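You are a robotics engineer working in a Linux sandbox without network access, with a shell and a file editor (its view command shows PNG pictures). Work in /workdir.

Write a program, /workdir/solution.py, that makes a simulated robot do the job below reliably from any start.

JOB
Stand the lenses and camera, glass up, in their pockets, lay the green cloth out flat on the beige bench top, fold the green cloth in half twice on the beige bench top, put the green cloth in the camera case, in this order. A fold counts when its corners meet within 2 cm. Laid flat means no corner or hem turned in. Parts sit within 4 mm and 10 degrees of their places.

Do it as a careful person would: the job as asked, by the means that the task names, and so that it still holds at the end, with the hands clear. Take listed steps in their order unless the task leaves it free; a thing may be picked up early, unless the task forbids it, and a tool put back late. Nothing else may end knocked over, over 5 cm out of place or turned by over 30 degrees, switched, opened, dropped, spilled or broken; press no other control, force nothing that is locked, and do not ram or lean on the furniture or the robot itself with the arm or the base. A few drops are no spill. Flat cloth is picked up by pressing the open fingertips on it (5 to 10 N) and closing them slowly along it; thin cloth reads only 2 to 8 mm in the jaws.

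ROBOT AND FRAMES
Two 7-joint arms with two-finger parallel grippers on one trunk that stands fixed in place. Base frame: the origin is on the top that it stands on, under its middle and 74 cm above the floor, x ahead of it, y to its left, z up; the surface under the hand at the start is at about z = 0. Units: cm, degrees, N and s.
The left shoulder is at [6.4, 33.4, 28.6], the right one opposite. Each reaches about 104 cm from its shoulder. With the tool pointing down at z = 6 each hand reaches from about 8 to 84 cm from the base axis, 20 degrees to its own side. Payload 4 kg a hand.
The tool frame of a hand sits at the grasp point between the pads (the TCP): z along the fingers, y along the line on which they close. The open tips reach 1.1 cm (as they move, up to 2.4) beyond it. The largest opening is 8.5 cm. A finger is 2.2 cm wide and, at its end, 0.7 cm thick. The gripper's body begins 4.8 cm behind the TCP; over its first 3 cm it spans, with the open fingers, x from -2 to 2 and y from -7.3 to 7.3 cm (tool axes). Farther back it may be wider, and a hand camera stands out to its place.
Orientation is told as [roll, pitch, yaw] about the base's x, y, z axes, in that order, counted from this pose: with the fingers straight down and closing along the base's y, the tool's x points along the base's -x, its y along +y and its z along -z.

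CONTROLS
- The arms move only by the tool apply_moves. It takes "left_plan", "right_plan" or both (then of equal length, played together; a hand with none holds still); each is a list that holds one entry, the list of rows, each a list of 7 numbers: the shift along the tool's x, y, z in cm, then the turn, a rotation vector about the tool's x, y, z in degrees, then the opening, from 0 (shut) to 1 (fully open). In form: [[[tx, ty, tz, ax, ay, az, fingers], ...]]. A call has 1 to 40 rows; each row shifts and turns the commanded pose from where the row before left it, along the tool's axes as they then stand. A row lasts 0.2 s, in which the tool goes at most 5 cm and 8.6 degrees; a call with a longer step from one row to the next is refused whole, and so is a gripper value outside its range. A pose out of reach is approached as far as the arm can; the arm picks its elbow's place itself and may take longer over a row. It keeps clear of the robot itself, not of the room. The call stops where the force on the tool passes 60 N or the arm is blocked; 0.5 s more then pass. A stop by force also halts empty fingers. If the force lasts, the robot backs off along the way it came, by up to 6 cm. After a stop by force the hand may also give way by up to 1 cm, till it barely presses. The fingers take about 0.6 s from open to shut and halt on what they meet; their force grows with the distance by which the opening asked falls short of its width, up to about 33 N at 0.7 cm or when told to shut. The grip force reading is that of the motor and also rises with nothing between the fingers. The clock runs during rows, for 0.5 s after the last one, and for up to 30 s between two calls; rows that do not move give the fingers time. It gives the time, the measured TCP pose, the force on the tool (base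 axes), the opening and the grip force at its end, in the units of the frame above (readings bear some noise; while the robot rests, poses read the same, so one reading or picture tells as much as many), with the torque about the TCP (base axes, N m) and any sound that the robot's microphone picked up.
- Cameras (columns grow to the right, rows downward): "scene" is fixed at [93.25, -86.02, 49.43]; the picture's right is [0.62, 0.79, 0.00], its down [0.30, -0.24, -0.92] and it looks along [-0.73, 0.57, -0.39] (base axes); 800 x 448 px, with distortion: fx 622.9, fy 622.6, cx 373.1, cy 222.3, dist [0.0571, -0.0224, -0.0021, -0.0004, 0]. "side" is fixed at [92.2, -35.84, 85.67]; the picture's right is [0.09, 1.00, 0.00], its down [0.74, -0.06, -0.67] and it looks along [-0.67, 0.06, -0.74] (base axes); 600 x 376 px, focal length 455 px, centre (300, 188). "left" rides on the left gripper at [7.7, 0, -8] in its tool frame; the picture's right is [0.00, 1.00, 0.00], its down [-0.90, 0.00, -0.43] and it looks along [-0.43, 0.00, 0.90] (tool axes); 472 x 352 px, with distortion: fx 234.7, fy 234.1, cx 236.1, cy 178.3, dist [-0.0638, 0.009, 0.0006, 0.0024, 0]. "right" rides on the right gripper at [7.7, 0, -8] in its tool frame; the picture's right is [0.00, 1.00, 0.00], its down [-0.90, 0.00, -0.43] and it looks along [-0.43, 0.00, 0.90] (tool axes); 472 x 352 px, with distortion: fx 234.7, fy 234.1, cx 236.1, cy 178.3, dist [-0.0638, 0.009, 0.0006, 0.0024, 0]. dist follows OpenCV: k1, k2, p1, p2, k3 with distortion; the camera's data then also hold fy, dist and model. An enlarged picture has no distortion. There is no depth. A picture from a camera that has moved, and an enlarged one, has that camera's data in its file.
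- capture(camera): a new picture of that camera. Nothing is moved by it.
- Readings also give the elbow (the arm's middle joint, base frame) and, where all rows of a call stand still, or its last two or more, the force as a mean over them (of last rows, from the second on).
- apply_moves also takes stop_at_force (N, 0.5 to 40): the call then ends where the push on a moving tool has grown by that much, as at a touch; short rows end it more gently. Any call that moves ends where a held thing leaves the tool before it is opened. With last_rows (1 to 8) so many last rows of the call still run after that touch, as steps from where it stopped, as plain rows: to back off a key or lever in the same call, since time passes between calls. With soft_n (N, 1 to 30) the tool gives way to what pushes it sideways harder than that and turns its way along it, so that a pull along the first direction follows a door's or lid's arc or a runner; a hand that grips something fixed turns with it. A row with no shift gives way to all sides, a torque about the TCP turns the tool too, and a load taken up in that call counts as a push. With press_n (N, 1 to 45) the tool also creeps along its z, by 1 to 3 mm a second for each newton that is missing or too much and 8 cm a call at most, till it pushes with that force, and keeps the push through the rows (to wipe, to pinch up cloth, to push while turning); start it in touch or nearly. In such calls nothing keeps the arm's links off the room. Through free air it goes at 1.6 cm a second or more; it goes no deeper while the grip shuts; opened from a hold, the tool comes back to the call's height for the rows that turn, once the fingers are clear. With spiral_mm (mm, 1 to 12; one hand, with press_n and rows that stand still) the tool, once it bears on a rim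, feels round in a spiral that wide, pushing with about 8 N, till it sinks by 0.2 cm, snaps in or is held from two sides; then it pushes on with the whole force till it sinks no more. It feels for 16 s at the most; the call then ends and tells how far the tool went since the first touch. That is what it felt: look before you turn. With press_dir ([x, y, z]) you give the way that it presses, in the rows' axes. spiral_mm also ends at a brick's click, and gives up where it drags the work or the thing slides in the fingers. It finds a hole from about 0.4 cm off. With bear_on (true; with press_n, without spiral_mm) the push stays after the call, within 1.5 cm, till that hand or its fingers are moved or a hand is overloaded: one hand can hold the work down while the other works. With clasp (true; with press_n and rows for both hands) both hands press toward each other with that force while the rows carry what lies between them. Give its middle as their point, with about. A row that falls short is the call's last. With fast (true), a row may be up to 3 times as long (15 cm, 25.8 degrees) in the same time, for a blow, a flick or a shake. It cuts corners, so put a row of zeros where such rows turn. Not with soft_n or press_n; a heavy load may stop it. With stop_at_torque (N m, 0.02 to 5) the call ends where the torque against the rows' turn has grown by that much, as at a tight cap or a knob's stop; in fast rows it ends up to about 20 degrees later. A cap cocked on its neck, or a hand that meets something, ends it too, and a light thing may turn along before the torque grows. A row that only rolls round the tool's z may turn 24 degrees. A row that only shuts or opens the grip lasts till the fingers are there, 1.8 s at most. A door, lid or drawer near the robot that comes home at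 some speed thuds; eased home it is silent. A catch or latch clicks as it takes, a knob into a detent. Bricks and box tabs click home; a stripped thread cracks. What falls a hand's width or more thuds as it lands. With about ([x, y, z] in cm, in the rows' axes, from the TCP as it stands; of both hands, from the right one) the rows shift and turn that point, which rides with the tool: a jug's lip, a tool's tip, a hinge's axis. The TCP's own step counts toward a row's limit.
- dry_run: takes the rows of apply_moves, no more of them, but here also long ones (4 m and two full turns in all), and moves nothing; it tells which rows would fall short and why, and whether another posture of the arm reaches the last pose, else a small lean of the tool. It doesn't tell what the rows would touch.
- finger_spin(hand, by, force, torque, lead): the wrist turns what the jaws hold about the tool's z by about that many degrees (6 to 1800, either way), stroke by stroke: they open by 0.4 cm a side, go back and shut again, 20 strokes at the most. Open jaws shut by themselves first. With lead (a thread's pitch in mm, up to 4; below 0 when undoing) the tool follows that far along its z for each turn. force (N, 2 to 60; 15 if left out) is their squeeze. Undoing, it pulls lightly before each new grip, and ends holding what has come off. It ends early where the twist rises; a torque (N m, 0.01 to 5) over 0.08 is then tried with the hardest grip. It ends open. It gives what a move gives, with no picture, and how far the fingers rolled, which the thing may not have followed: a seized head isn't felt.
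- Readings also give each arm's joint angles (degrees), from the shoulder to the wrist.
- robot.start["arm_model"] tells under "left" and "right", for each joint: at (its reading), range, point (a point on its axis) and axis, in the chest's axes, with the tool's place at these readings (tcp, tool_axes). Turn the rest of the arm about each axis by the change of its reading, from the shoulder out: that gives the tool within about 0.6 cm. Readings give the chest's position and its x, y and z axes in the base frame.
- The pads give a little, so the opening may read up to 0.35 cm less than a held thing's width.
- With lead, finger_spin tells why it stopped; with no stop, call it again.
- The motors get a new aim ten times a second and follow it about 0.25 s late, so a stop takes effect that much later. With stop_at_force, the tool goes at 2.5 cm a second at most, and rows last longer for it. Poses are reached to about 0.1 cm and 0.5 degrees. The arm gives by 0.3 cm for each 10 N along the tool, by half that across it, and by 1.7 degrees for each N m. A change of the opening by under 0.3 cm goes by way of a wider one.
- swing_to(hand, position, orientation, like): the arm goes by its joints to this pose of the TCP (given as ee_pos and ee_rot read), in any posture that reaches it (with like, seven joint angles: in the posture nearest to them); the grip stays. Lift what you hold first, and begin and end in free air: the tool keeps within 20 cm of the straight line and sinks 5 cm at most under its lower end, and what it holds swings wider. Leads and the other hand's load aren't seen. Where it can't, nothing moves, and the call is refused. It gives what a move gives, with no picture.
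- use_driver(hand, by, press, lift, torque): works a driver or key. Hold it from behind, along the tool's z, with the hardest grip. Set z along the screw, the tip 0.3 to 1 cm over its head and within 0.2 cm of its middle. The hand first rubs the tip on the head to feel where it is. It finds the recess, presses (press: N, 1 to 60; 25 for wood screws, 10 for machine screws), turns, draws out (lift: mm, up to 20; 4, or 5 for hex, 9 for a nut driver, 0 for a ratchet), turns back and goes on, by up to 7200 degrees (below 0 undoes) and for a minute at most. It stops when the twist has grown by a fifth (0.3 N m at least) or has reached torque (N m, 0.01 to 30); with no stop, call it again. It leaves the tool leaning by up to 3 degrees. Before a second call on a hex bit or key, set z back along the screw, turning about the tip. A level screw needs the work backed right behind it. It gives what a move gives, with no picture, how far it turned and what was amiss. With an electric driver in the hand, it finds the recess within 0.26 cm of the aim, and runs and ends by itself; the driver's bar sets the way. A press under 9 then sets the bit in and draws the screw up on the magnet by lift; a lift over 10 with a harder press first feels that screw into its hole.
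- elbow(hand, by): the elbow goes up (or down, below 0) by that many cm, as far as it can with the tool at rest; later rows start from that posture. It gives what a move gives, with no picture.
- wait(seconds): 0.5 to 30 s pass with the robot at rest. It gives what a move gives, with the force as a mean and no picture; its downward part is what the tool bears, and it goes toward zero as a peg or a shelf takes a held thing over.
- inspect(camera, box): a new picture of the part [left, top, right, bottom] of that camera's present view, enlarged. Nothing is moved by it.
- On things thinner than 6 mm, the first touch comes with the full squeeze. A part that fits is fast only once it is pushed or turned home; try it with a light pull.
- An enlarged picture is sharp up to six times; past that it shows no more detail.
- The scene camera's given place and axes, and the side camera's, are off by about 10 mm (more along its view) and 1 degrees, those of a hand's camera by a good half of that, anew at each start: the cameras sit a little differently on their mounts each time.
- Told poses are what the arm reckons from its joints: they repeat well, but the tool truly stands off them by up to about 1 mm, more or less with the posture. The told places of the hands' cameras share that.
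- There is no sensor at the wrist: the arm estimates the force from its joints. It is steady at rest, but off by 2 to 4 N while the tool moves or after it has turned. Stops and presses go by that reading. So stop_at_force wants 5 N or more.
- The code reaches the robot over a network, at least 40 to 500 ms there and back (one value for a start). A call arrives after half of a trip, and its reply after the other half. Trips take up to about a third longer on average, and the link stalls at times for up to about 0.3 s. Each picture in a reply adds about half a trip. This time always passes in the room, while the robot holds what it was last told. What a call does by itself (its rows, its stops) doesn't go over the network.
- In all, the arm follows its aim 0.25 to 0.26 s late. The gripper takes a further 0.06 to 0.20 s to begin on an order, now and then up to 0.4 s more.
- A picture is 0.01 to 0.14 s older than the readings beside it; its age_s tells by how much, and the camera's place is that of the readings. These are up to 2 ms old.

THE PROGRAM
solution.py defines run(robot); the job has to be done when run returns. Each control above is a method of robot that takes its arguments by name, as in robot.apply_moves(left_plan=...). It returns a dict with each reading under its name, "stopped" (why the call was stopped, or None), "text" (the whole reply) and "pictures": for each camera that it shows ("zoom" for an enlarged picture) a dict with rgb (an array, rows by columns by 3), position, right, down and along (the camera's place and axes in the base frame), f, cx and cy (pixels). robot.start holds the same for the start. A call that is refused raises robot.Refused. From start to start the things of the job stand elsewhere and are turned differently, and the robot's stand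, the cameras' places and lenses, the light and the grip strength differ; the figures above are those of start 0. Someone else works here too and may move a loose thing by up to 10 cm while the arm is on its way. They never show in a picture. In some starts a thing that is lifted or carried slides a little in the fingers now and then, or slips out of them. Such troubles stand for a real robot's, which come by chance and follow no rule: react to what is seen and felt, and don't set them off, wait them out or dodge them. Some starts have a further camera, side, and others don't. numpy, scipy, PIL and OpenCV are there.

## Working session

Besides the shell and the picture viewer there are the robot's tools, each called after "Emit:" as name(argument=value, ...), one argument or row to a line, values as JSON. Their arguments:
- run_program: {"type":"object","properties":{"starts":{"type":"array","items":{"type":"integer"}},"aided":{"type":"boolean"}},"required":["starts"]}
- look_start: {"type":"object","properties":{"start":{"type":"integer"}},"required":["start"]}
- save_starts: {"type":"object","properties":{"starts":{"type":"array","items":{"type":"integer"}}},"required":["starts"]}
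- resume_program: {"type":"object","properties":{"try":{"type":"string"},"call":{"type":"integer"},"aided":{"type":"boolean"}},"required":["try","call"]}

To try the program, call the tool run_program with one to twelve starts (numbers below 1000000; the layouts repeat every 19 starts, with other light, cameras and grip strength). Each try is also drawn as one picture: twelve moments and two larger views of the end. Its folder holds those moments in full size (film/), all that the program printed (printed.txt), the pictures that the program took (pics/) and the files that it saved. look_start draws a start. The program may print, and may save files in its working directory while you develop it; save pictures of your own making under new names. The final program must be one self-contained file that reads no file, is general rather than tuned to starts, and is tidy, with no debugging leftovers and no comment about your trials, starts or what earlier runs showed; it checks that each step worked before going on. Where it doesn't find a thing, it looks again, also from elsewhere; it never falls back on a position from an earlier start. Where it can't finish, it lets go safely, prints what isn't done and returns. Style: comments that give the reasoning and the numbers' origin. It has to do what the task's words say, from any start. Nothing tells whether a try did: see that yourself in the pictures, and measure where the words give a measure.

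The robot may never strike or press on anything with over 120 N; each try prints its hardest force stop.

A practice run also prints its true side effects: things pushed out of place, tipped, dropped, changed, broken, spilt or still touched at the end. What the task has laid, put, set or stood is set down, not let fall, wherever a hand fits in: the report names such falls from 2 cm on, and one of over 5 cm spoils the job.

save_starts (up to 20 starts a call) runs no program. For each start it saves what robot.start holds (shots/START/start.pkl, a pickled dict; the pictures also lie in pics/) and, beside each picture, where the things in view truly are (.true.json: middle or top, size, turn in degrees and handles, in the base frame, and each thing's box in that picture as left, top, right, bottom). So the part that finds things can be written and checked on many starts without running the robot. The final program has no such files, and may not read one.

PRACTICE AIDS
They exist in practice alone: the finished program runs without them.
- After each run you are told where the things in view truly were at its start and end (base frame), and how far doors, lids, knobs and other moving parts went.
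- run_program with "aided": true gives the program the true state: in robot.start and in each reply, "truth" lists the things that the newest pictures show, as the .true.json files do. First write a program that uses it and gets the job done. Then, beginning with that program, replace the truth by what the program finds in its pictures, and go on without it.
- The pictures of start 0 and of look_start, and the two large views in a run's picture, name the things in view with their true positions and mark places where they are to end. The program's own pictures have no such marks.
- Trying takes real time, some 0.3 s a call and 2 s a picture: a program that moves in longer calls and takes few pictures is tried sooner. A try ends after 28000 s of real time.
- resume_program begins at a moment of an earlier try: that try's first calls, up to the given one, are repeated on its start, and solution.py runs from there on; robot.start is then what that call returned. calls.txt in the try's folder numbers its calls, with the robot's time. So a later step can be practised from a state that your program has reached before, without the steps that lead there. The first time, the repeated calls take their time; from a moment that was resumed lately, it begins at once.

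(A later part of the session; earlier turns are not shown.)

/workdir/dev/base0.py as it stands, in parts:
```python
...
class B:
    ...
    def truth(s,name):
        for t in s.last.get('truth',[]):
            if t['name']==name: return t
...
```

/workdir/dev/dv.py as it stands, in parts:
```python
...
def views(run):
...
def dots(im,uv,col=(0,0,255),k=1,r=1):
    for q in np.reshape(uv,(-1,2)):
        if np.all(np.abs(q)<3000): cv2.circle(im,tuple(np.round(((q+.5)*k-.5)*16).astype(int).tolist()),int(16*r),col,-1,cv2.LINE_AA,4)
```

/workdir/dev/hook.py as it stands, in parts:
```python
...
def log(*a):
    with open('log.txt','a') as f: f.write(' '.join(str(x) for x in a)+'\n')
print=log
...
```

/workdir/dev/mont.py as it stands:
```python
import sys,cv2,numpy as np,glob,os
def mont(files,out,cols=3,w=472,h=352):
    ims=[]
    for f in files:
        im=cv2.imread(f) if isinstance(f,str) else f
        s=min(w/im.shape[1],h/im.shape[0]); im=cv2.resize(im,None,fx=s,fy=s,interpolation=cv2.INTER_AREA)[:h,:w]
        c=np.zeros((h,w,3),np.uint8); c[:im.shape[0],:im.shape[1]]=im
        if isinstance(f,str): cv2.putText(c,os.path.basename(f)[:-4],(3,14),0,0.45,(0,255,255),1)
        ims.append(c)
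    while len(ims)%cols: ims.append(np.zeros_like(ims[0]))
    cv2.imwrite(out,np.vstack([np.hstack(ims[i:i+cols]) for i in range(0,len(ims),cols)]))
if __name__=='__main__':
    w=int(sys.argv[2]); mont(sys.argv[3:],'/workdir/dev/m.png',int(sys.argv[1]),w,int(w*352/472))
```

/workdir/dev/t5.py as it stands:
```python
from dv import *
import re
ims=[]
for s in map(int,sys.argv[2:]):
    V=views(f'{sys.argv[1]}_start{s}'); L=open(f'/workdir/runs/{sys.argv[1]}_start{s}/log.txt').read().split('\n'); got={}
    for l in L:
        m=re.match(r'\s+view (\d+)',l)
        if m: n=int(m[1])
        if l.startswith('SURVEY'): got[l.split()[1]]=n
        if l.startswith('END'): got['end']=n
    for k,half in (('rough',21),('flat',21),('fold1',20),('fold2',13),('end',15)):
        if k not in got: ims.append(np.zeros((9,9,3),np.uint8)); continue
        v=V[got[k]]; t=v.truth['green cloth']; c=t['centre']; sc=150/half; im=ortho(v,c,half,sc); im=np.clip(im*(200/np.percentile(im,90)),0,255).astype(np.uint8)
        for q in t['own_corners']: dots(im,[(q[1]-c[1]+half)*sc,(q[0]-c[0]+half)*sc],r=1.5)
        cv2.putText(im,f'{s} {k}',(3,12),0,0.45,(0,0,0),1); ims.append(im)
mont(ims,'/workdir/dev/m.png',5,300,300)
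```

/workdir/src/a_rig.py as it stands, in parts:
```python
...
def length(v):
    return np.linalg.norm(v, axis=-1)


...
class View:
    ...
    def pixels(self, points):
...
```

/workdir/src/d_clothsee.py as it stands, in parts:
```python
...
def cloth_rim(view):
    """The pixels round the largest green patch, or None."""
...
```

View /workdir/dev/m2.png

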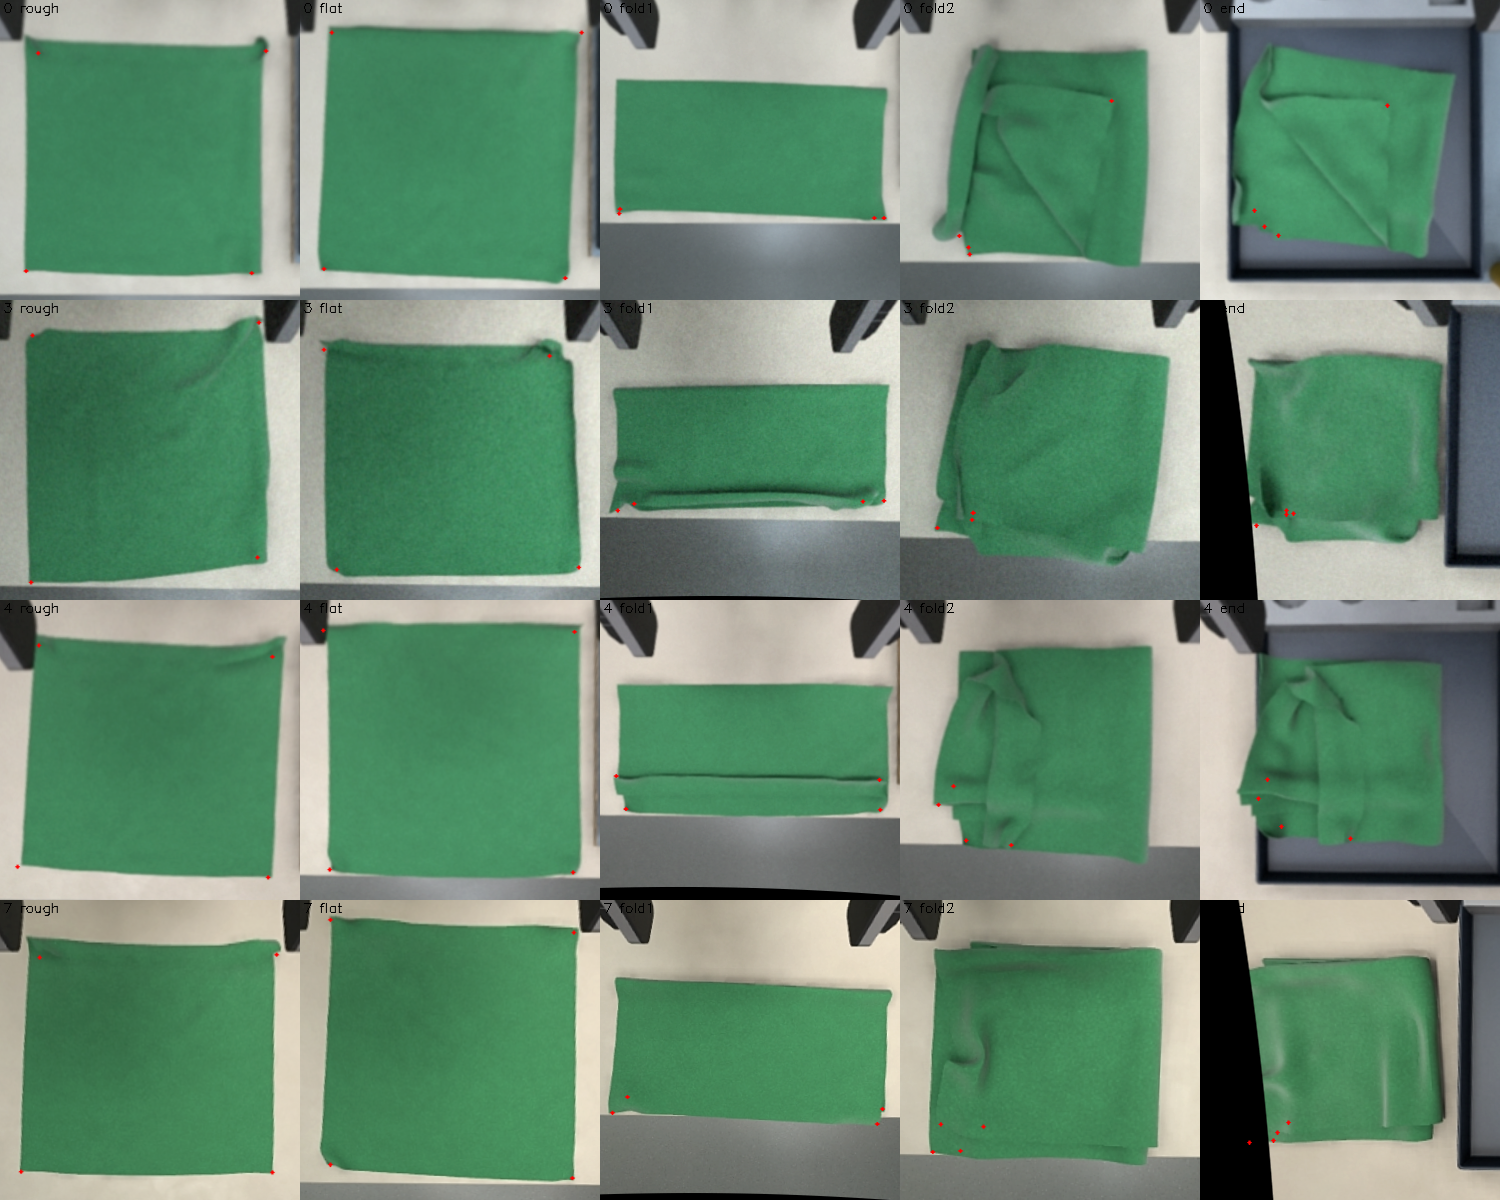

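View /workdir/dev/m.png

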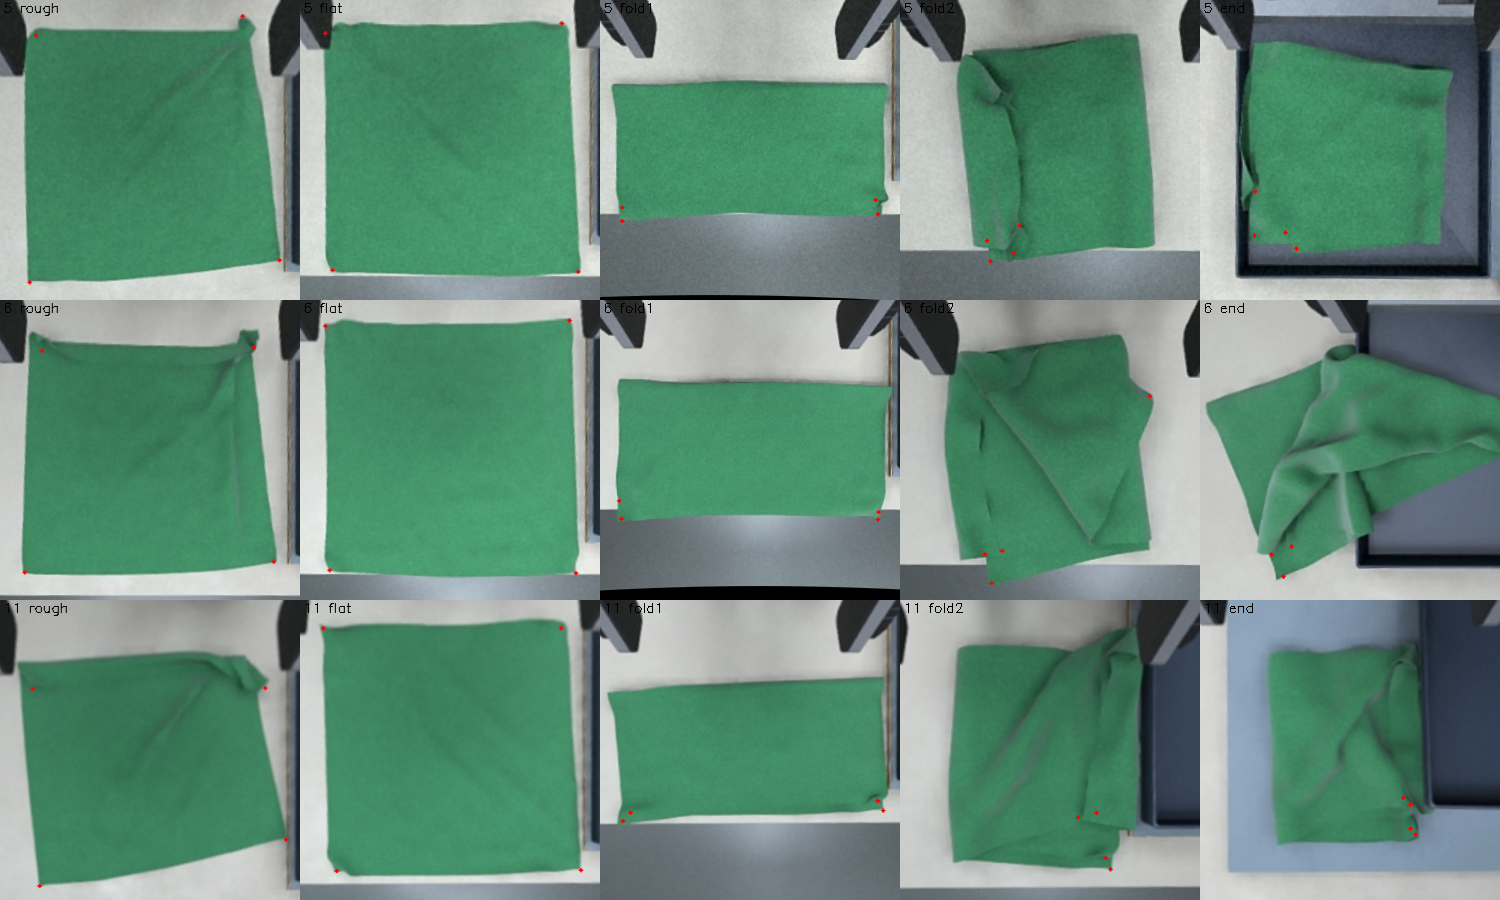

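```bash
cd /workdir
for s in 1 2; do echo == $s; tail -n +30 runs/008_start$s/log.txt | grep -v -E "view|CLOTH" | sed 's/F\[[^]]*\]//g; s/  */ /g' | cut -c1-200; done
```

```text
== 1
 #25 56s/125 apply r [ 35.11 -62.98 2.86] w4.56 g0 el[ 23. -54. 61.] 
 #26 57s/146 apply r [ 35.18 -63.02 2.27] w4.61 g1 el[ 23. -54. 61.] 
 #27 60s/177 apply r [ 34.05 -64.92 2.59] w0.15 g30 el[ 22. -55. 61.] 
 #28 61s/192 apply r [ 33.83 -64.92 2.92] w0.15 g30 el[ 22. -55. 61.] 
PINCH bite 3.0 ok 0.15 tip [ 33.8 -64.99 0.52]
 #30 66s/260 apply l [35.94 -2.26 29.1 ] w8.52 g0 el[11. 31. 70.] r [ 38.52 -24.87 48.33] w0.15 g30 el[ 11. -36. 70.] 
low [ 42.99 -25.58 8.07] hang 37.93228600665123
 #32 71s/322 apply r [ 38.11 -66.94 5.84] w0.15 g30 el[ 21. -56. 61.] 
 #33 74s/351 apply l [ 35.92 -30.56 28.01] w8.52 g0 el[15. 5. 58.] 
tips [([50.8, -39.0], 107), ([44.4, -33.7], 107), ([33.6, -34.1], 109), ([34.4, -62.9], 105), ([44.1, -58.2], 130)]
pinch left [ 44.4 -33.65 0. ] inward 226 off 0 tilt 12 strain 0.85
 #35 77s/379 apply l [ 44.1 -34.22 9.31] w4.64 g0 el[23. -3. 42.] 
 #36 79s/391 apply l [ 44.13 -34.33 3.04] w4.64 g0 el[23. -4. 40.] 
 #37 80s/403 apply l [ 44.11 -34.35 2.45] w4.64 g0 el[23. -4. 40.] 
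 #38 82s/428 apply l [ 42.69 -36.01 2.73] w0.20 g33 el[22. -4. 39.] 
 #39 84s/443 apply l [ 42.42 -35.88 2.77] w0.20 g33 el[22. -4. 39.] 
PINCH bite 3.0 ok 0.2 tip [ 42.72 -36.28 0.42]
span 31.073386420023745
 #41 88s/499 apply l [ 60.22 -23.81 36.9 ] w0.20 g32 el[26. 8. 57.] r [ 61.05 -56.05 37.39] w0.15 g30 el[ 31. -46. 60.] 
 #43 93s/566 apply l [ 22.81 -23.99 5.19] w0.20 g33 el[10. 4. 58.] r [ 23.03 -55.85 5.4 ] w0.15 g30 el[ 14. -51. 66.] 
 #44 95s/587 apply r [ 23.03 -55.85 5.38] w5.03 g0 el[ 14. -51. 66.] 
 #45 97s/601 apply r [ 22.94 -55.75 14.46] w5.03 g0 el[ 8. -42. 70.] 
 #46 99s/619 apply r [ 41.36 -42.71 28.43] w8.52 g0 el[ 8. -36. 70.] 
tips [([42.3, -21.5], 138), ([40.5, -18.0], 130), ([30.3, -18.9], 101), ([21.1, -20.7], 100), ([19.2, -51.6], 106), ([20.7, -55.9], 77)]
pinch right [ 42.27 -21.48 0. ] inward 182 off 0 tilt 0 strain 0.72
 #48 103s/652 apply r [ 41.74 -21.51 9.09] w4.56 g0 el[ 31. -42. 61.] 
 #49 104s/671 elbow r [ 41.74 -21.58 9.17] w4.56 g0 el[ 27. -32. 65.] 
 #50 106s/683 apply r [ 41.78 -21.55 3.08] w4.67 g2 el[ 32. -31. 62.] 
 #51 107s/694 apply r [ 41.77 -21.56 3.09] w4.64 g1 el[ 32. -31. 62.] 
 #52 109s/717 apply r [ 39.68 -21.64 3.49] w0.27 g8 el[ 30. -30. 63.] 
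 #53 110s/727 apply r [ 39.37 -21.6 3.96] w0.27 g9 el[ 30. -31. 63.] 
PINCH bite 3.0 ok 0.27 tip [ 39.28 -21.61 1.56]
span 16.632052402116376
 #55 116s/820 apply l [ 56.01 -28.55 39.15] w0.20 g32 el[26. 8. 56.] r [ 59.08 -47.97 39.89] w0.15 g35 el[ 30. -42. 62.] stopped in row 21 (right hand): the arm was blocked; the commanded pose is now 
== 2
 #25 65s/149 apply r [ 34.81 -60.52 2.77] w4.56 g0 el[ 25. -50. 62.] 
 #26 66s/168 apply r [ 34.79 -60.49 2.21] w4.64 g3 el[ 26. -50. 62.] 
 #27 69s/200 apply r [ 33.35 -62.18 2.55] w0.21 g9 el[ 25. -51. 62.] 
 #28 70s/211 apply r [ 33.2 -62.2 2.98] w0.17 g7 el[ 24. -51. 62.] 
PINCH bite 3.0 ok 0.17 tip [ 33.15 -62.26 0.58]
 #30 77s/289 apply l [35.91 -2.3 29.15] w8.53 g0 el[11. 31. 70.] r [ 38.09 -25.04 48.4 ] w0.17 g8 el[ 9. -34. 70.] 
low [ 40.9 -25.32 7.44] hang 38.56010647280813
 #32 83s/351 apply r [ 37.95 -67.53 5.89] w0.17 g8 el[ 23. -54. 61.] 
 #33 86s/388 apply l [ 35.92 -30.64 28.07] w8.53 g0 el[15. 5. 58.] 
tips [([47.9, -44.6], 126), ([42.9, -33.0], 106), ([34.7, -34.1], 111), ([31.5, -61.8], 83), ([43.8, -56.1], 126)]
pinch left [ 42.89 -32.97 0. ] inward -110 off 0 tilt 12 strain 0.84
 #35 89s/415 apply l [ 42.96 -33.63 9.32] w4.56 g0 el[20. -4. 42.] 
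 #36 90s/429 apply l [ 42.83 -33.67 3.06] w4.56 g0 el[20. -5. 40.] 
 #37 92s/443 apply l [ 42.87 -33.66 2.77] w4.56 g0 el[20. -5. 40.] 
 #38 94s/472 apply l [ 42.05 -35.77 2.91] w0.00 g19 el[21. -5. 37.] 
 #39 96s/487 apply l [ 42.02 -35.81 3.77] w0.00 g19 el[21. -5. 37.] 
PINCH bite 3.0 MISS 0.0 tip [ 42.45 -36.06 1.42]
 #41 98s/505 apply l [ 42.02 -35.81 10.73] w0.00 g19 el[22. -4. 38.] 
 #42 100s/531 apply l [ 35.91 -30.54 28.08] w8.48 g0 el[15. 5. 59.] 
tips [([43.9, -55.8], 127), ([47.9, -44.8], 127), ([44.7, -34.7], 122), ([42.8, -33.2], 109), ([34.6, -34.2], 110), ([31.4, -61.7], 82)]
pinch left [ 42.77 -33.16 0. ] inward -111 off 0 tilt 12 strain 0.87
 #44 103s/560 apply l [ 42.6 -34.15 9.12] w5.31 g0 el[21. -4. 42.] 
 #45 104s/576 apply l [ 42.68 -34.13 2.93] w5.31 g0 el[21. -5. 40.] 
 #46 106s/589 apply l [ 42.66 -34.18 2.73] w5.31 g0 el[21. -5. 40.] 
 #47 108s/621 apply l [ 41.69 -36.56 2.77] w0.00 g26 el[22. -5. 36.] 
 #48 110s/633 apply l [ 41.71 -36.6 3.56] w0.00 g26 el[22. -5. 36.] 
PINCH bite 3.7 MISS 0.0 tip [ 42.15 -36.85 1.21]
 #50 112s/657 apply l [ 41.64 -36.46 10.54] w0.00 g26 el[23. -5. 36.] 
 #51 114s/683 apply l [ 36.02 -30.84 28. ] w8.53 g0 el[16. 5. 58.] 
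tips [([48.0, -44.8], 128), ([44.8, -35.2], 123), ([42.4, -33.5], 111), ([34.8, -34.3], 110), ([31.3, -61.6], 82), ([43.9, -55.8], 127)]
pinch left [ 42.44 -33.48 0. ] inward -107 off 0 tilt 16 strain 0.80
 #53 118s/710 apply l [ 42.31 -34.81 9.18] w6.01 g0 el[18. -5. 43.] 
 #54 119s/722 apply l [ 42.12 -34.81 2.88] w6.01 g0 el[18. -6. 40.] 
 #55 121s/736 apply l [ 42.21 -34.74 2.67] w6.01 g0 el[18. -6. 40.] 
 #56 124s/771 apply l [ 41.25 -37.55 2.73] w0.00 g0 el[19. -6. 36.] 
 #57 125s/787 apply l [ 41.29 -37.56 3.53] w0.00 g0 el[19. -6. 36.] 
PINCH bite 4.4 MISS 0.0 tip [ 41.91 -37.81 1.22]
 #59 126s/810 apply l [ 41.31 -37.44 10.54] w0.00 g0 el[21. -5. 37.] 
```

```bash
cd /workdir && python3 - <<'E'
import cv2,glob,sys
sys.path.insert(0,'dev'); from mont import mont
ims=[]
for s in (1,2,8,9,10):
    fs=sorted(glob.glob(f'runs/008_start{s}/film/*.png')); ims.append(fs[-1])
ims.append(sorted(glob.glob(f'runs/008_start2/film/*.png'))[-3])
mont(ims,'dev/m.png',2,800,450)
E
grep -E "^   #(3[5-9]|4[5-8])" runs/008_start2/log.txt | cut -c1-150; tail -n 12 runs/008_start8/log.txt | cut -c1-250
```

```text
   #35 89s/415 apply l [ 42.96 -33.63   9.32] F[-0. -4.  4.] w4.56 g0 el[20. -4. 42.] 
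   #36 90s/429 apply l [ 42.83 -33.67   3.06] F[-2. -3.  5.] w4.56 g0 el[20. -5. 40.] 
   #37 92s/443 apply l [ 42.87 -33.66   2.77] F[-1. -4.  5.] w4.56 g0 el[20. -5. 40.] 
   #38 94s/472 apply l [ 42.05 -35.77   2.91] F[-1. -4.  6.] w0.00 g19 el[21. -5. 37.] 
   #39 96s/487 apply l [ 42.02 -35.81   3.77] F[-1. -5.  5.] w0.00 g19 el[21. -5. 37.] 
   #45 104s/576 apply l [ 42.68 -34.13   2.93] F[ 0. -3.  4.] w5.31 g0 el[21. -5. 40.] 
   #46 106s/589 apply l [ 42.66 -34.18   2.73] F[-1. -4.  5.] w5.31 g0 el[21. -5. 40.] 
   #47 108s/621 apply l [ 41.69 -36.56   2.77] F[-1. -4.  5.] w0.00 g26 el[22. -5. 36.] 
   #48 110s/633 apply l [ 41.71 -36.6    3.56] F[-1. -4.  5.] w0.00 g26 el[22. -5. 36.] 
tips [([40.5, -11.1], 89), ([29.1, -14.4], 94), ([20.7, -18.0], 73), ([20.8, -28.5], 130), ([21.8, -50.7], 84)]
pinch right [ 40.45 -11.07   0.  ] inward -114 off 0 tilt 0 strain 0.66
   #48 114s/649 apply r [ 40.16 -11.81   9.17] F[-5.  1.  1.] w4.65 g0 el[ 28. -27.  64.] 
   #49 116s/664 apply r [ 40.23 -11.63   2.82] F[-2. -1.  1.] w4.65 g0 el[ 31. -24.  61.] 
   #50 117s/676 apply r [ 40.29 -11.51   2.22] F[-2.  0.  7.] w4.69 g1 el[ 32. -23.  60.] 
   #51 120s/702 apply r [ 39.34 -13.54   2.52] F[-2.  2.  7.] w0.17 g34 el[ 31. -25.  61.] 
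   #52 121s/718 apply r [ 39.32 -13.64   3.01] F[-3.  1. -1.] w0.17 g33 el[ 31. -25.  62.] 
   view 19 right #53
CLOTH [[39.3, -13.7, 1.5], [30.4, -16.7, 0.3], [28.5, -44.7, 2.8], [20.6, -28.3, 0.1]] 4.3 0.4 
PINCH bite 3.0 ok 0.17 tip [ 39.29 -13.71   0.61]
span 17.297174629814776
   #54 127s/803 apply l [ 56.11 -22.85  39.16] F[ 2. -6. -1.] w0.24 g27 el[28. 13. 58.] r [ 58.91 -42.62  39.7 ] F[-3.  7. -1.] w0.17 g33 el[ 29. -39.  64.] stopped in row 21 (right hand): the arm was blocked; the commanded pose is now the measured o
```

View /workdir/dev/m.png

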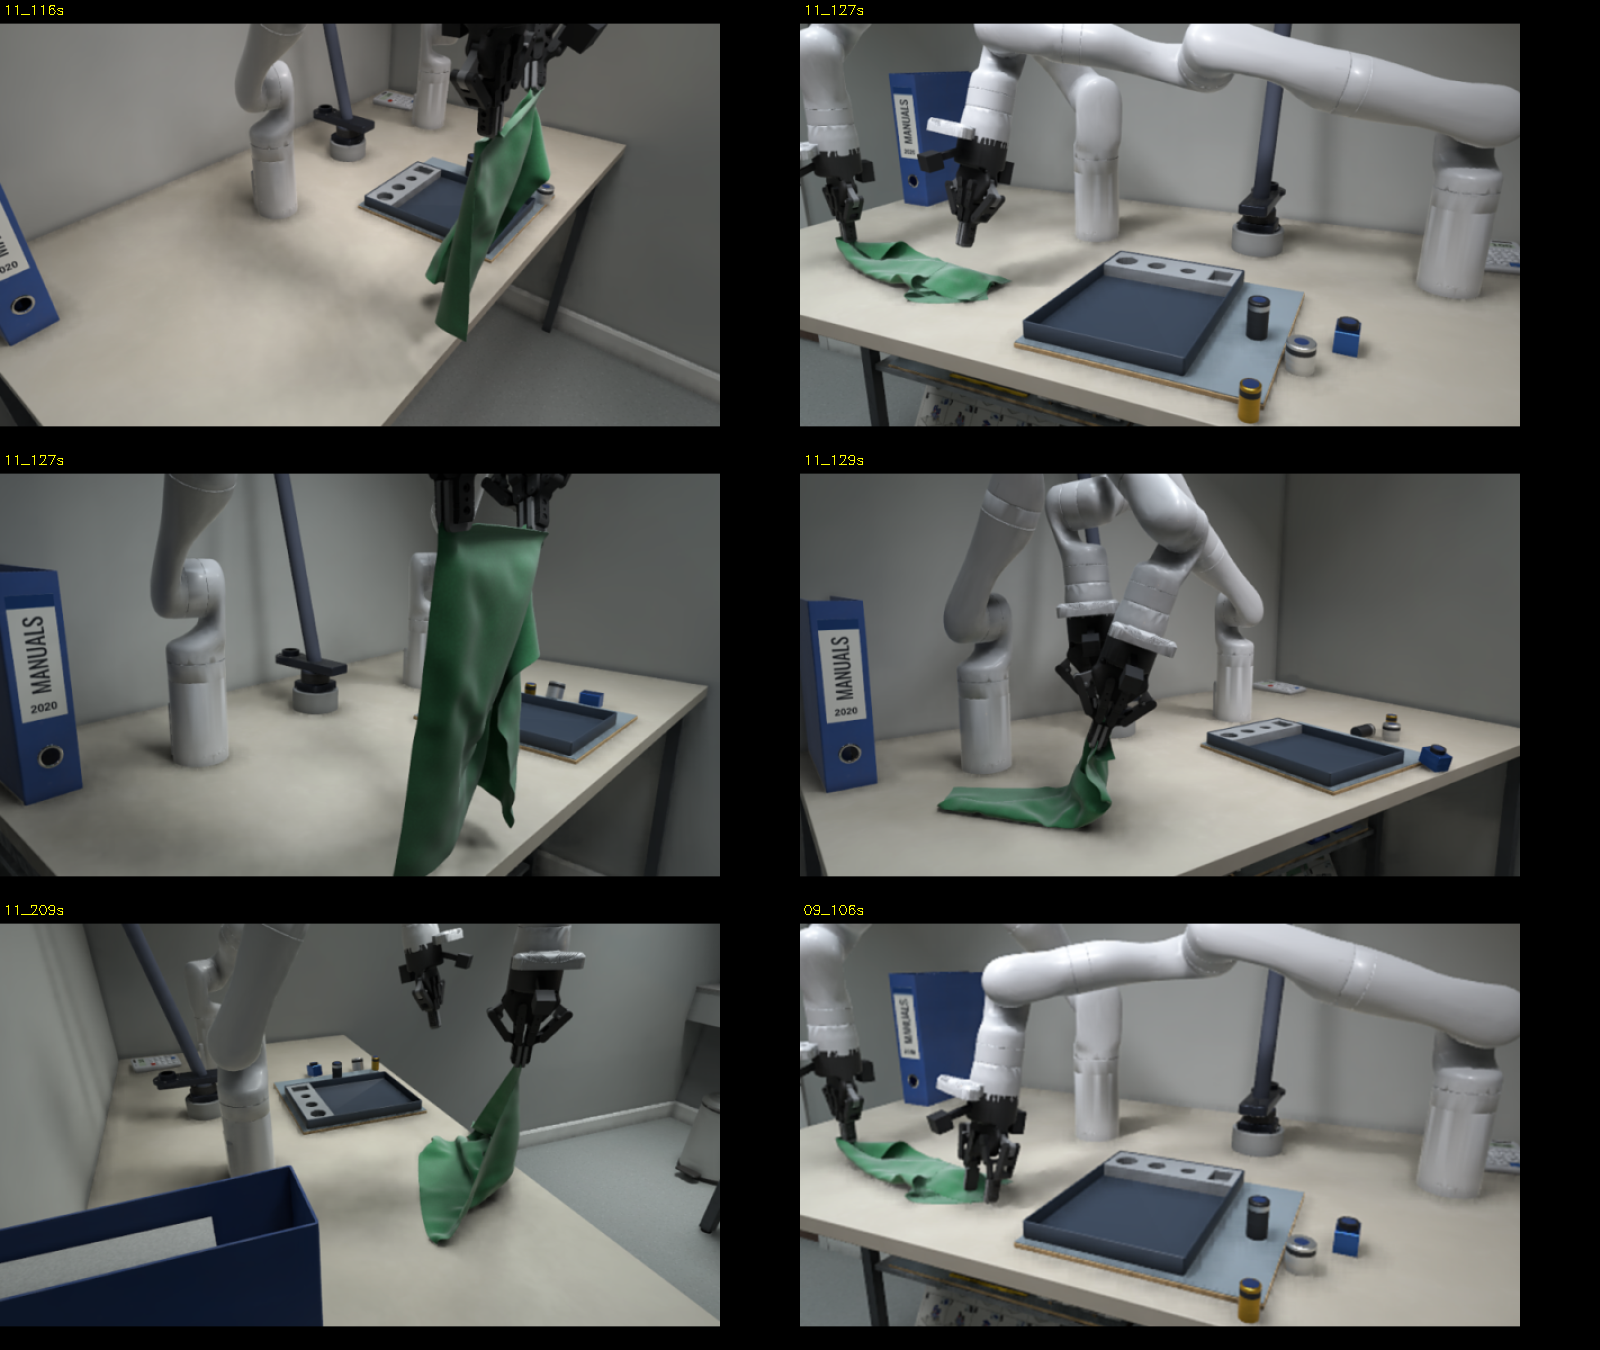

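```bash
cd /workdir && cat > dev/t6.py <<'E'
from dv import *
import re
ims=[]
for s in map(int,sys.argv[2:]):
    V=views(f'{sys.argv[1]}_start{s}'); L=open(f'/workdir/runs/{sys.argv[1]}_start{s}/log.txt').read().split('\n'); got=[]; fresh=False
    for l in L:
        m=re.match(r'\s+view (\d+)',l)
        if m: n=int(m[1])
        if l.startswith('low') : got.append((n,None))
        if l.startswith('tips [(['): fresh=True
        if l.startswith('pinch') and fresh: fresh=False; last=(n,[float(x) for x in l.split('[')[1].split(']')[0].split()]); got.append(last)
        if 'MISS' in l and got and got[-1]==last and s!=2: got.pop()
    for n,q in got[1:4]:
        v=V[n]; t=v.truth['green cloth']; im=v.rgb[:,:,::-1]; im=np.clip(im*(220/np.percentile(im,90)),0,255).astype(np.uint8).copy()
        dots(im,v.pixels(t['own_corners']),r=2.5)
        if q: dots(im,v.pixels(q),(0,255,255),r=2)
        r=cloth_rim(v); c=(r.min(0)+r.max(0))/2; h=int(max(np.ptp(r,axis=0))+30)
        im=cv2.resize(cv2.getRectSubPix(im,(h,h),tuple(c)),(266,266))
        cv2.putText(im,f'{s} v{n}',(3,12),0,0.45,(0,0,255),1); ims.append(im)
mont(ims,'/workdir/dev/m.png',6,266,266)
E
cd dev && python3 t6.py 008 0 1 2 3 4 5 6 7 8 9 10 11
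```

```text
(no output)
```

View /workdir/dev/m.png

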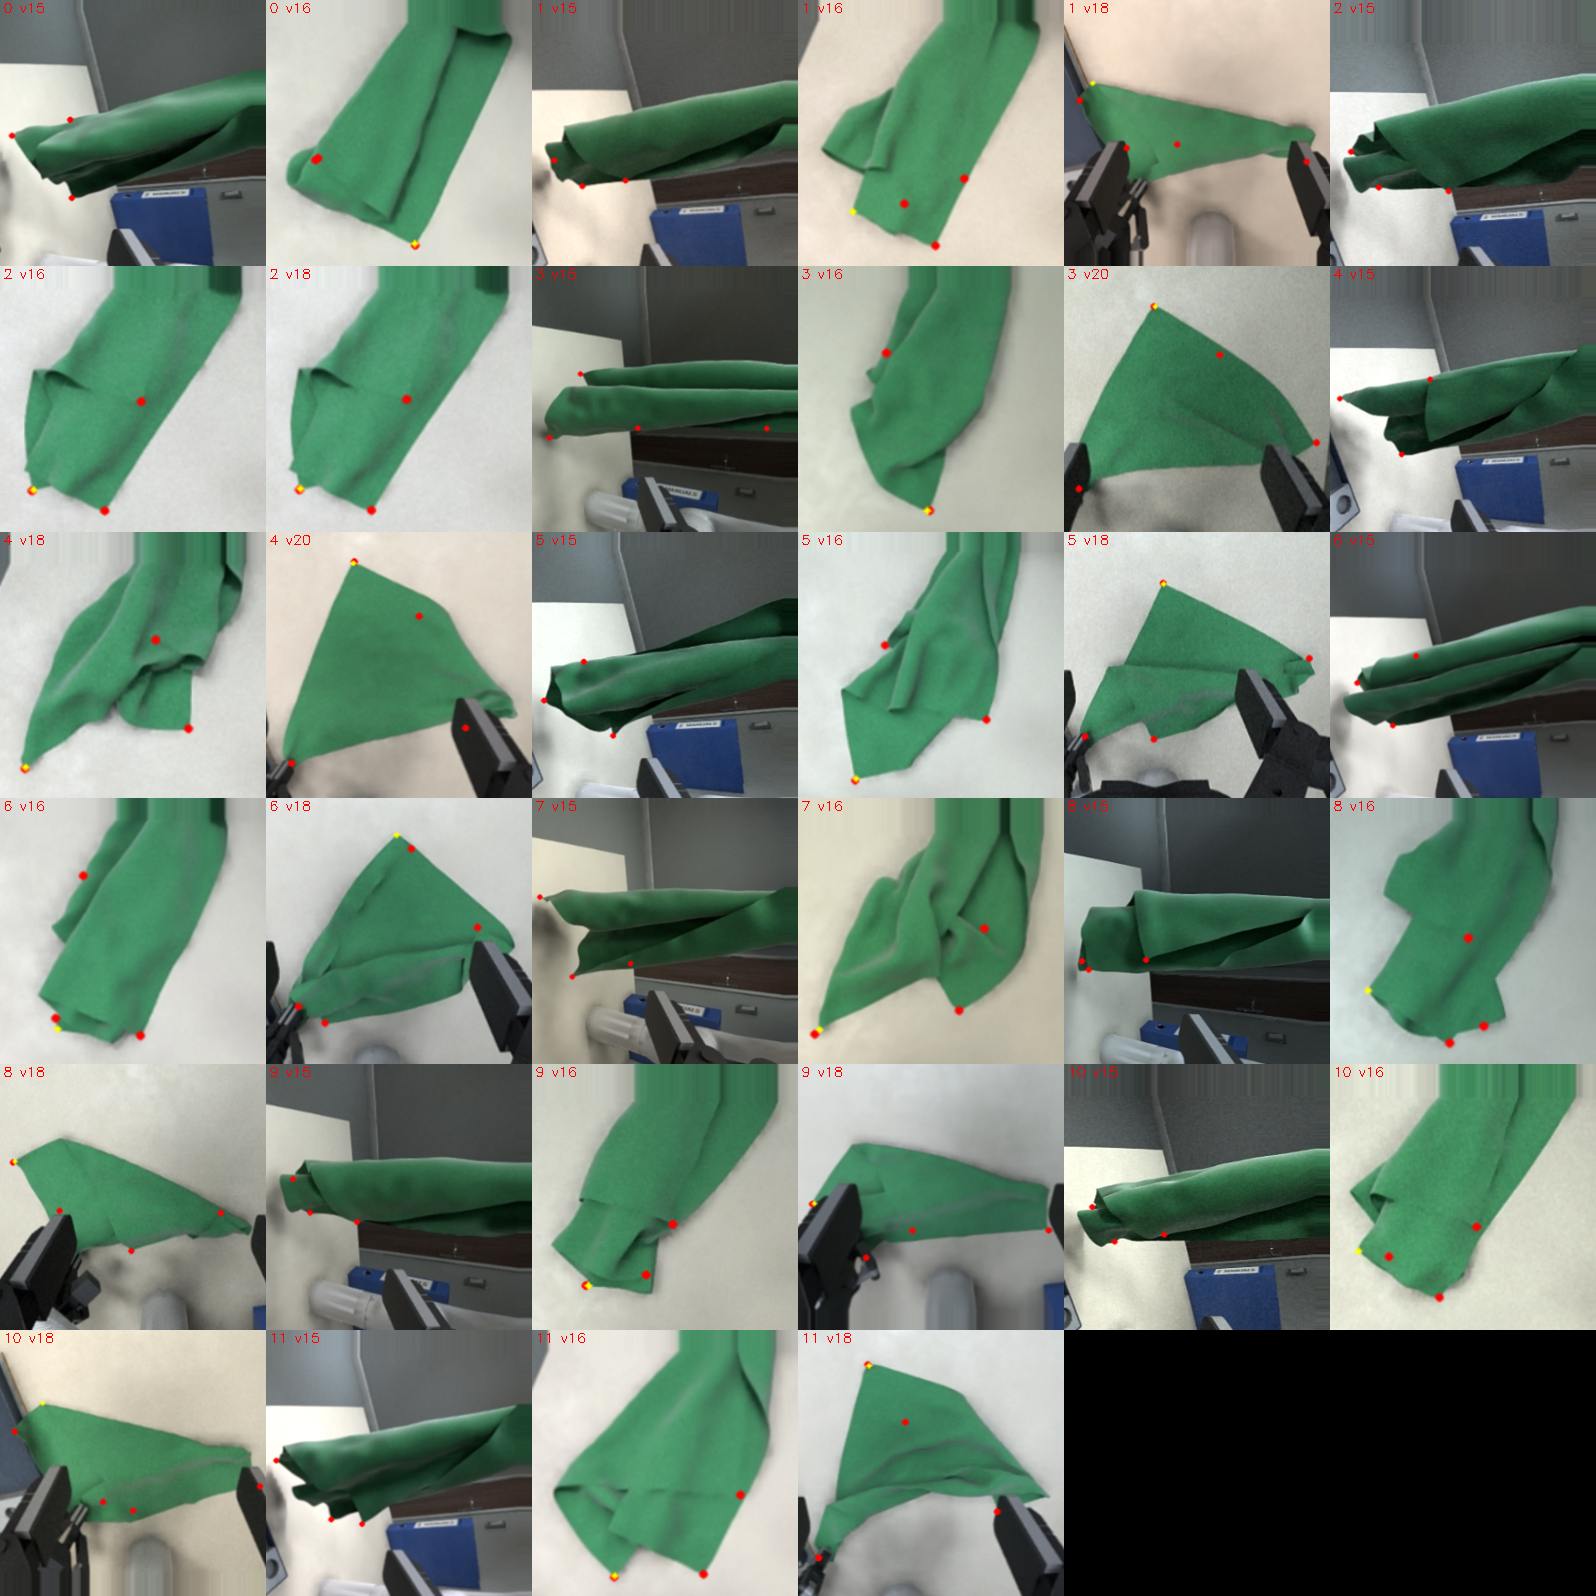

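```bash
cd /workdir && for s in 0 1 2 3 4 5 6 7 8 9 10 11; do echo -n "$s "; grep -m1 -A6 '^low' runs/008_start$s/log.txt | grep -E "^low|^tips|^pinch" | sed 's/.*hang/hang/; s/inward.*//' | cut -c1-130 | tr '\n' ' '; echo; done; cat > dev/t7.py <<'E'
from dv import *
import re
ims=[]
for s in map(int,sys.argv[2:]):
    V=views(f'{sys.argv[1]}_start{s}'); L=open(f'/workdir/runs/{sys.argv[1]}_start{s}/log.txt').read().split('\n'); got=[]; st=None
    for l in L:
        m=re.match(r'\s+view (\d+)',l)
        if m: n=int(m[1])
        if l.startswith('SURVEY'): st=l.split()[1]
        if l.startswith('PINCH') and 'ok' in l and st in('flat','fold1','fold2'): got.append((n,st+' '+l.split()[2]+' '+l.split()[4]))
    got=(got+[None]*6)[:6]
    for g in got:
        if g is None: ims.append(np.zeros((9,9,3),np.uint8)); continue
        v=V[g[0]]; t=v.truth['green cloth']; im=v.rgb[:,:,::-1]; im=(255*np.clip(im/np.percentile(im,99),0,1)**.7).astype(np.uint8).copy()
        dots(im,v.pixels(t['own_corners']),r=3)
        p,a=v.tool; q=(np.array(t['own_corners'])-p)@a-[0,0,2.4]; print(s,g,v.d['hand'],q[length(q)<7].round(1).tolist())
        cv2.putText(im,f'{s} {g[1]} {v.d["hand"]}',(3,22),0,0.8,(0,0,255),2); ims.append(im)
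mont(ims,'/workdir/dev/m.png',6,266,198)
E
cd dev && python3 t7.py 008 0 3 4 7 5 6 11
```

```text
0 hang 34.90458591391482 tips [([41.1, -57.9], 127), ([45.6, -36.4], 118), ([29.2, -36.3], 106), ([29.7, -61.6], 121), ([31.5, -62.8], 109)] pinch left [ 29.2  -36.35   0.  ]  
1 hang 37.93228600665123 tips [([50.8, -39.0], 107), ([44.4, -33.7], 107), ([33.6, -34.1], 109), ([34.4, -62.9], 105), ([44.1, -58.2], 130)] pinch left [ 44.4  -33.65   0.  ]  
2 hang 38.56010647280813 tips [([47.9, -44.6], 126), ([42.9, -33.0], 106), ([34.7, -34.1], 111), ([31.5, -61.8], 83), ([43.8, -56.1], 126)] pinch left [ 42.89 -32.97   0.  ]  
3 hang 43.77946953095513 tips [([44.5, -51.2], 116), ([44.5, -41.0], 132), ([44.4, -36.6], 127), ([31.4, -30.2], 98), ([34.3, -56.5], 79)] pinch left [ 31.42 -30.19   0.  ]  
4 hang 41.953062993177326 tips [([44.7, -57.8], 131), ([45.8, -32.0], 72), ([31.1, -44.0], 107), ([33.5, -63.5], 80)] pinch left [ 45.76 -32.05   0.  ]  
5 hang 38.73802547740219 tips [([40.8, -58.9], 123), ([45.2, -38.0], 126), ([38.9, -28.7], 97), ([27.0, -42.7], 113), ([32.6, -63.1], 82)] pinch left [ 38.9  -28.65   0.  ]  
6 hang 39.48570850036786 tips [([43.5, -56.4], 126), ([44.8, -43.1], 123), ([43.0, -35.7], 120), ([39.5, -33.1], 120), ([33.1, -34.3], 139), ([30.6, -36.7] pinch left [ 39.48 -33.09   0.  ]  
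7 hang 43.58985225363489 tips [([42.0, -51.2], 125), ([43.5, -26.1], 62), ([30.1, -35.4], 108), ([31.4, -57.0], 86)] pinch left [ 43.53 -26.06   0.  ]  
8 hang 38.795750235270425 tips [([48.4, -39.7], 117), ([45.4, -29.7], 110), ([34.8, -28.5], 132), ([30.4, -34.0], 106), ([35.4, -55.2], 84)] pinch left [ 45.36 -29.69   0.  ]  
9 hang 40.44283971601991 tips [([45.6, -49.8], 129), ([46.2, -31.7], 106), ([40.6, -29.6], 128), ([33.9, -32.2], 102), ([31.6, -57.5], 69)] pinch left [ 40.56 -29.63   0.  ]  
10 hang 39.05202815857858 tips [([44.7, -55.4], 130), ([49.1, -42.3], 102), ([45.7, -36.9], 109), ([35.3, -36.0], 121), ([31.4, -61.9], 63)] pinch left [ 45.66 -36.87   0.  ]  
11 hang 38.92587508397218 tips [([43.9, -56.4], 133), ([50.2, -36.1], 137), ([39.7, -30.1], 98), ([30.1, -34.9], 109), ([33.9, -61.3], 85)] pinch left [ 39.74 -30.05   0.  ]  
0 (25, 'flat 1.6 0.17') right [[1.5, -0.0, -2.0]]
0 (26, 'flat 1.6 0.17') left [[-2.6, 0.6, -1.3]]
0 (30, 'fold1 2.3 0.17') right [[1.5, -1.0, 0.5], [0.5, -0.6, 0.4]]
0 (32, 'fold1 3.3 0.24') left []
0 (34, 'fold2 3.0 0.27') right []
0 (35, 'fold2 2.3 0.14') left [[0.0, -2.4, 0.7]]
3 (26, 'flat 3.0 0.21') right [[1.5, 0.0, -2.9]]
3 (27, 'flat 3.0 1.08') left [[1.0, -0.4, -1.1]]
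3 (31, 'fold1 3.7 0.29') right [[0.8, -0.1, 0.2], [0.5, 0.0, 0.4]]
3 (32, 'fold1 3.7 0.87') left []
3 (34, 'fold2 4.4 0.87') right []
4 (26, 'flat 3.0 0.16') right [[2.3, -0.0, -1.3]]
4 (27, 'flat 3.0 0.21') left [[-1.4, -0.0, -1.0]]
4 (31, 'fold1 3.7 0.16') right [[1.5, -0.0, 0.2], [-2.5, 0.5, -2.5]]
4 (32, 'fold1 4.4 0.21') left []
4 (34, 'fold2 4.4 0.96') right []
7 (26, 'flat 1.6 0.17') right [[2.4, 0.0, -1.6]]
7 (27, 'flat 1.6 0.17') left [[-1.4, 0.0, -1.2]]
7 (31, 'fold1 2.3 0.2') right [[-0.5, -0.0, -1.0], [1.8, 0.0, -1.2]]
7 (32, 'fold1 3.0 0.17') left []
7 (34, 'fold2 3.0 0.17') right []
5 (24, 'flat 3.0 0.15') right [[1.5, -0.0, -1.4]]
5 (25, 'flat 3.0 0.15') left [[-1.2, -0.0, -0.3]]
5 (29, 'fold1 3.7 0.21') right [[1.1, -0.0, -0.2], [-0.7, 0.0, -1.6]]
5 (30, 'fold1 3.0 0.21') left []
5 (32, 'fold2 4.4 0.29') right []
5 (33, 'fold2 3.7 0.15') left []
6 (32, 'flat 1.6 0.16') right [[1.3, 0.3, 0.5]]
6 (33, 'flat 1.6 0.08') left [[-1.4, -0.0, -1.1]]
6 (37, 'fold1 2.3 0.16') right [[0.3, -1.5, 0.4], [1.8, -0.0, -0.6]]
6 (38, 'fold1 1.6 0.21') left []
6 (40, 'fold2 3.0 0.83') right [[-1.7, -1.7, -0.1]]
11 (24, 'flat 2.3 0.16') right [[2.1, -0.0, -1.2]]
11 (25, 'flat 2.3 0.16') left [[-0.9, 0.0, -0.7]]
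11 (29, 'fold1 3.0 0.21') right [[0.3, 0.1, -0.8], [1.4, -0.0, -2.6]]
11 (30, 'fold1 2.3 0.16') left []
11 (32, 'fold2 3.7 0.28') right [[0.8, -1.3, -0.7], [-2.0, -0.8, -2.7], [-1.8, -0.3, -4.2], [0.1, -0.0, -2.1]]
11 (33, 'fold2 3.7 0.44') left []
```

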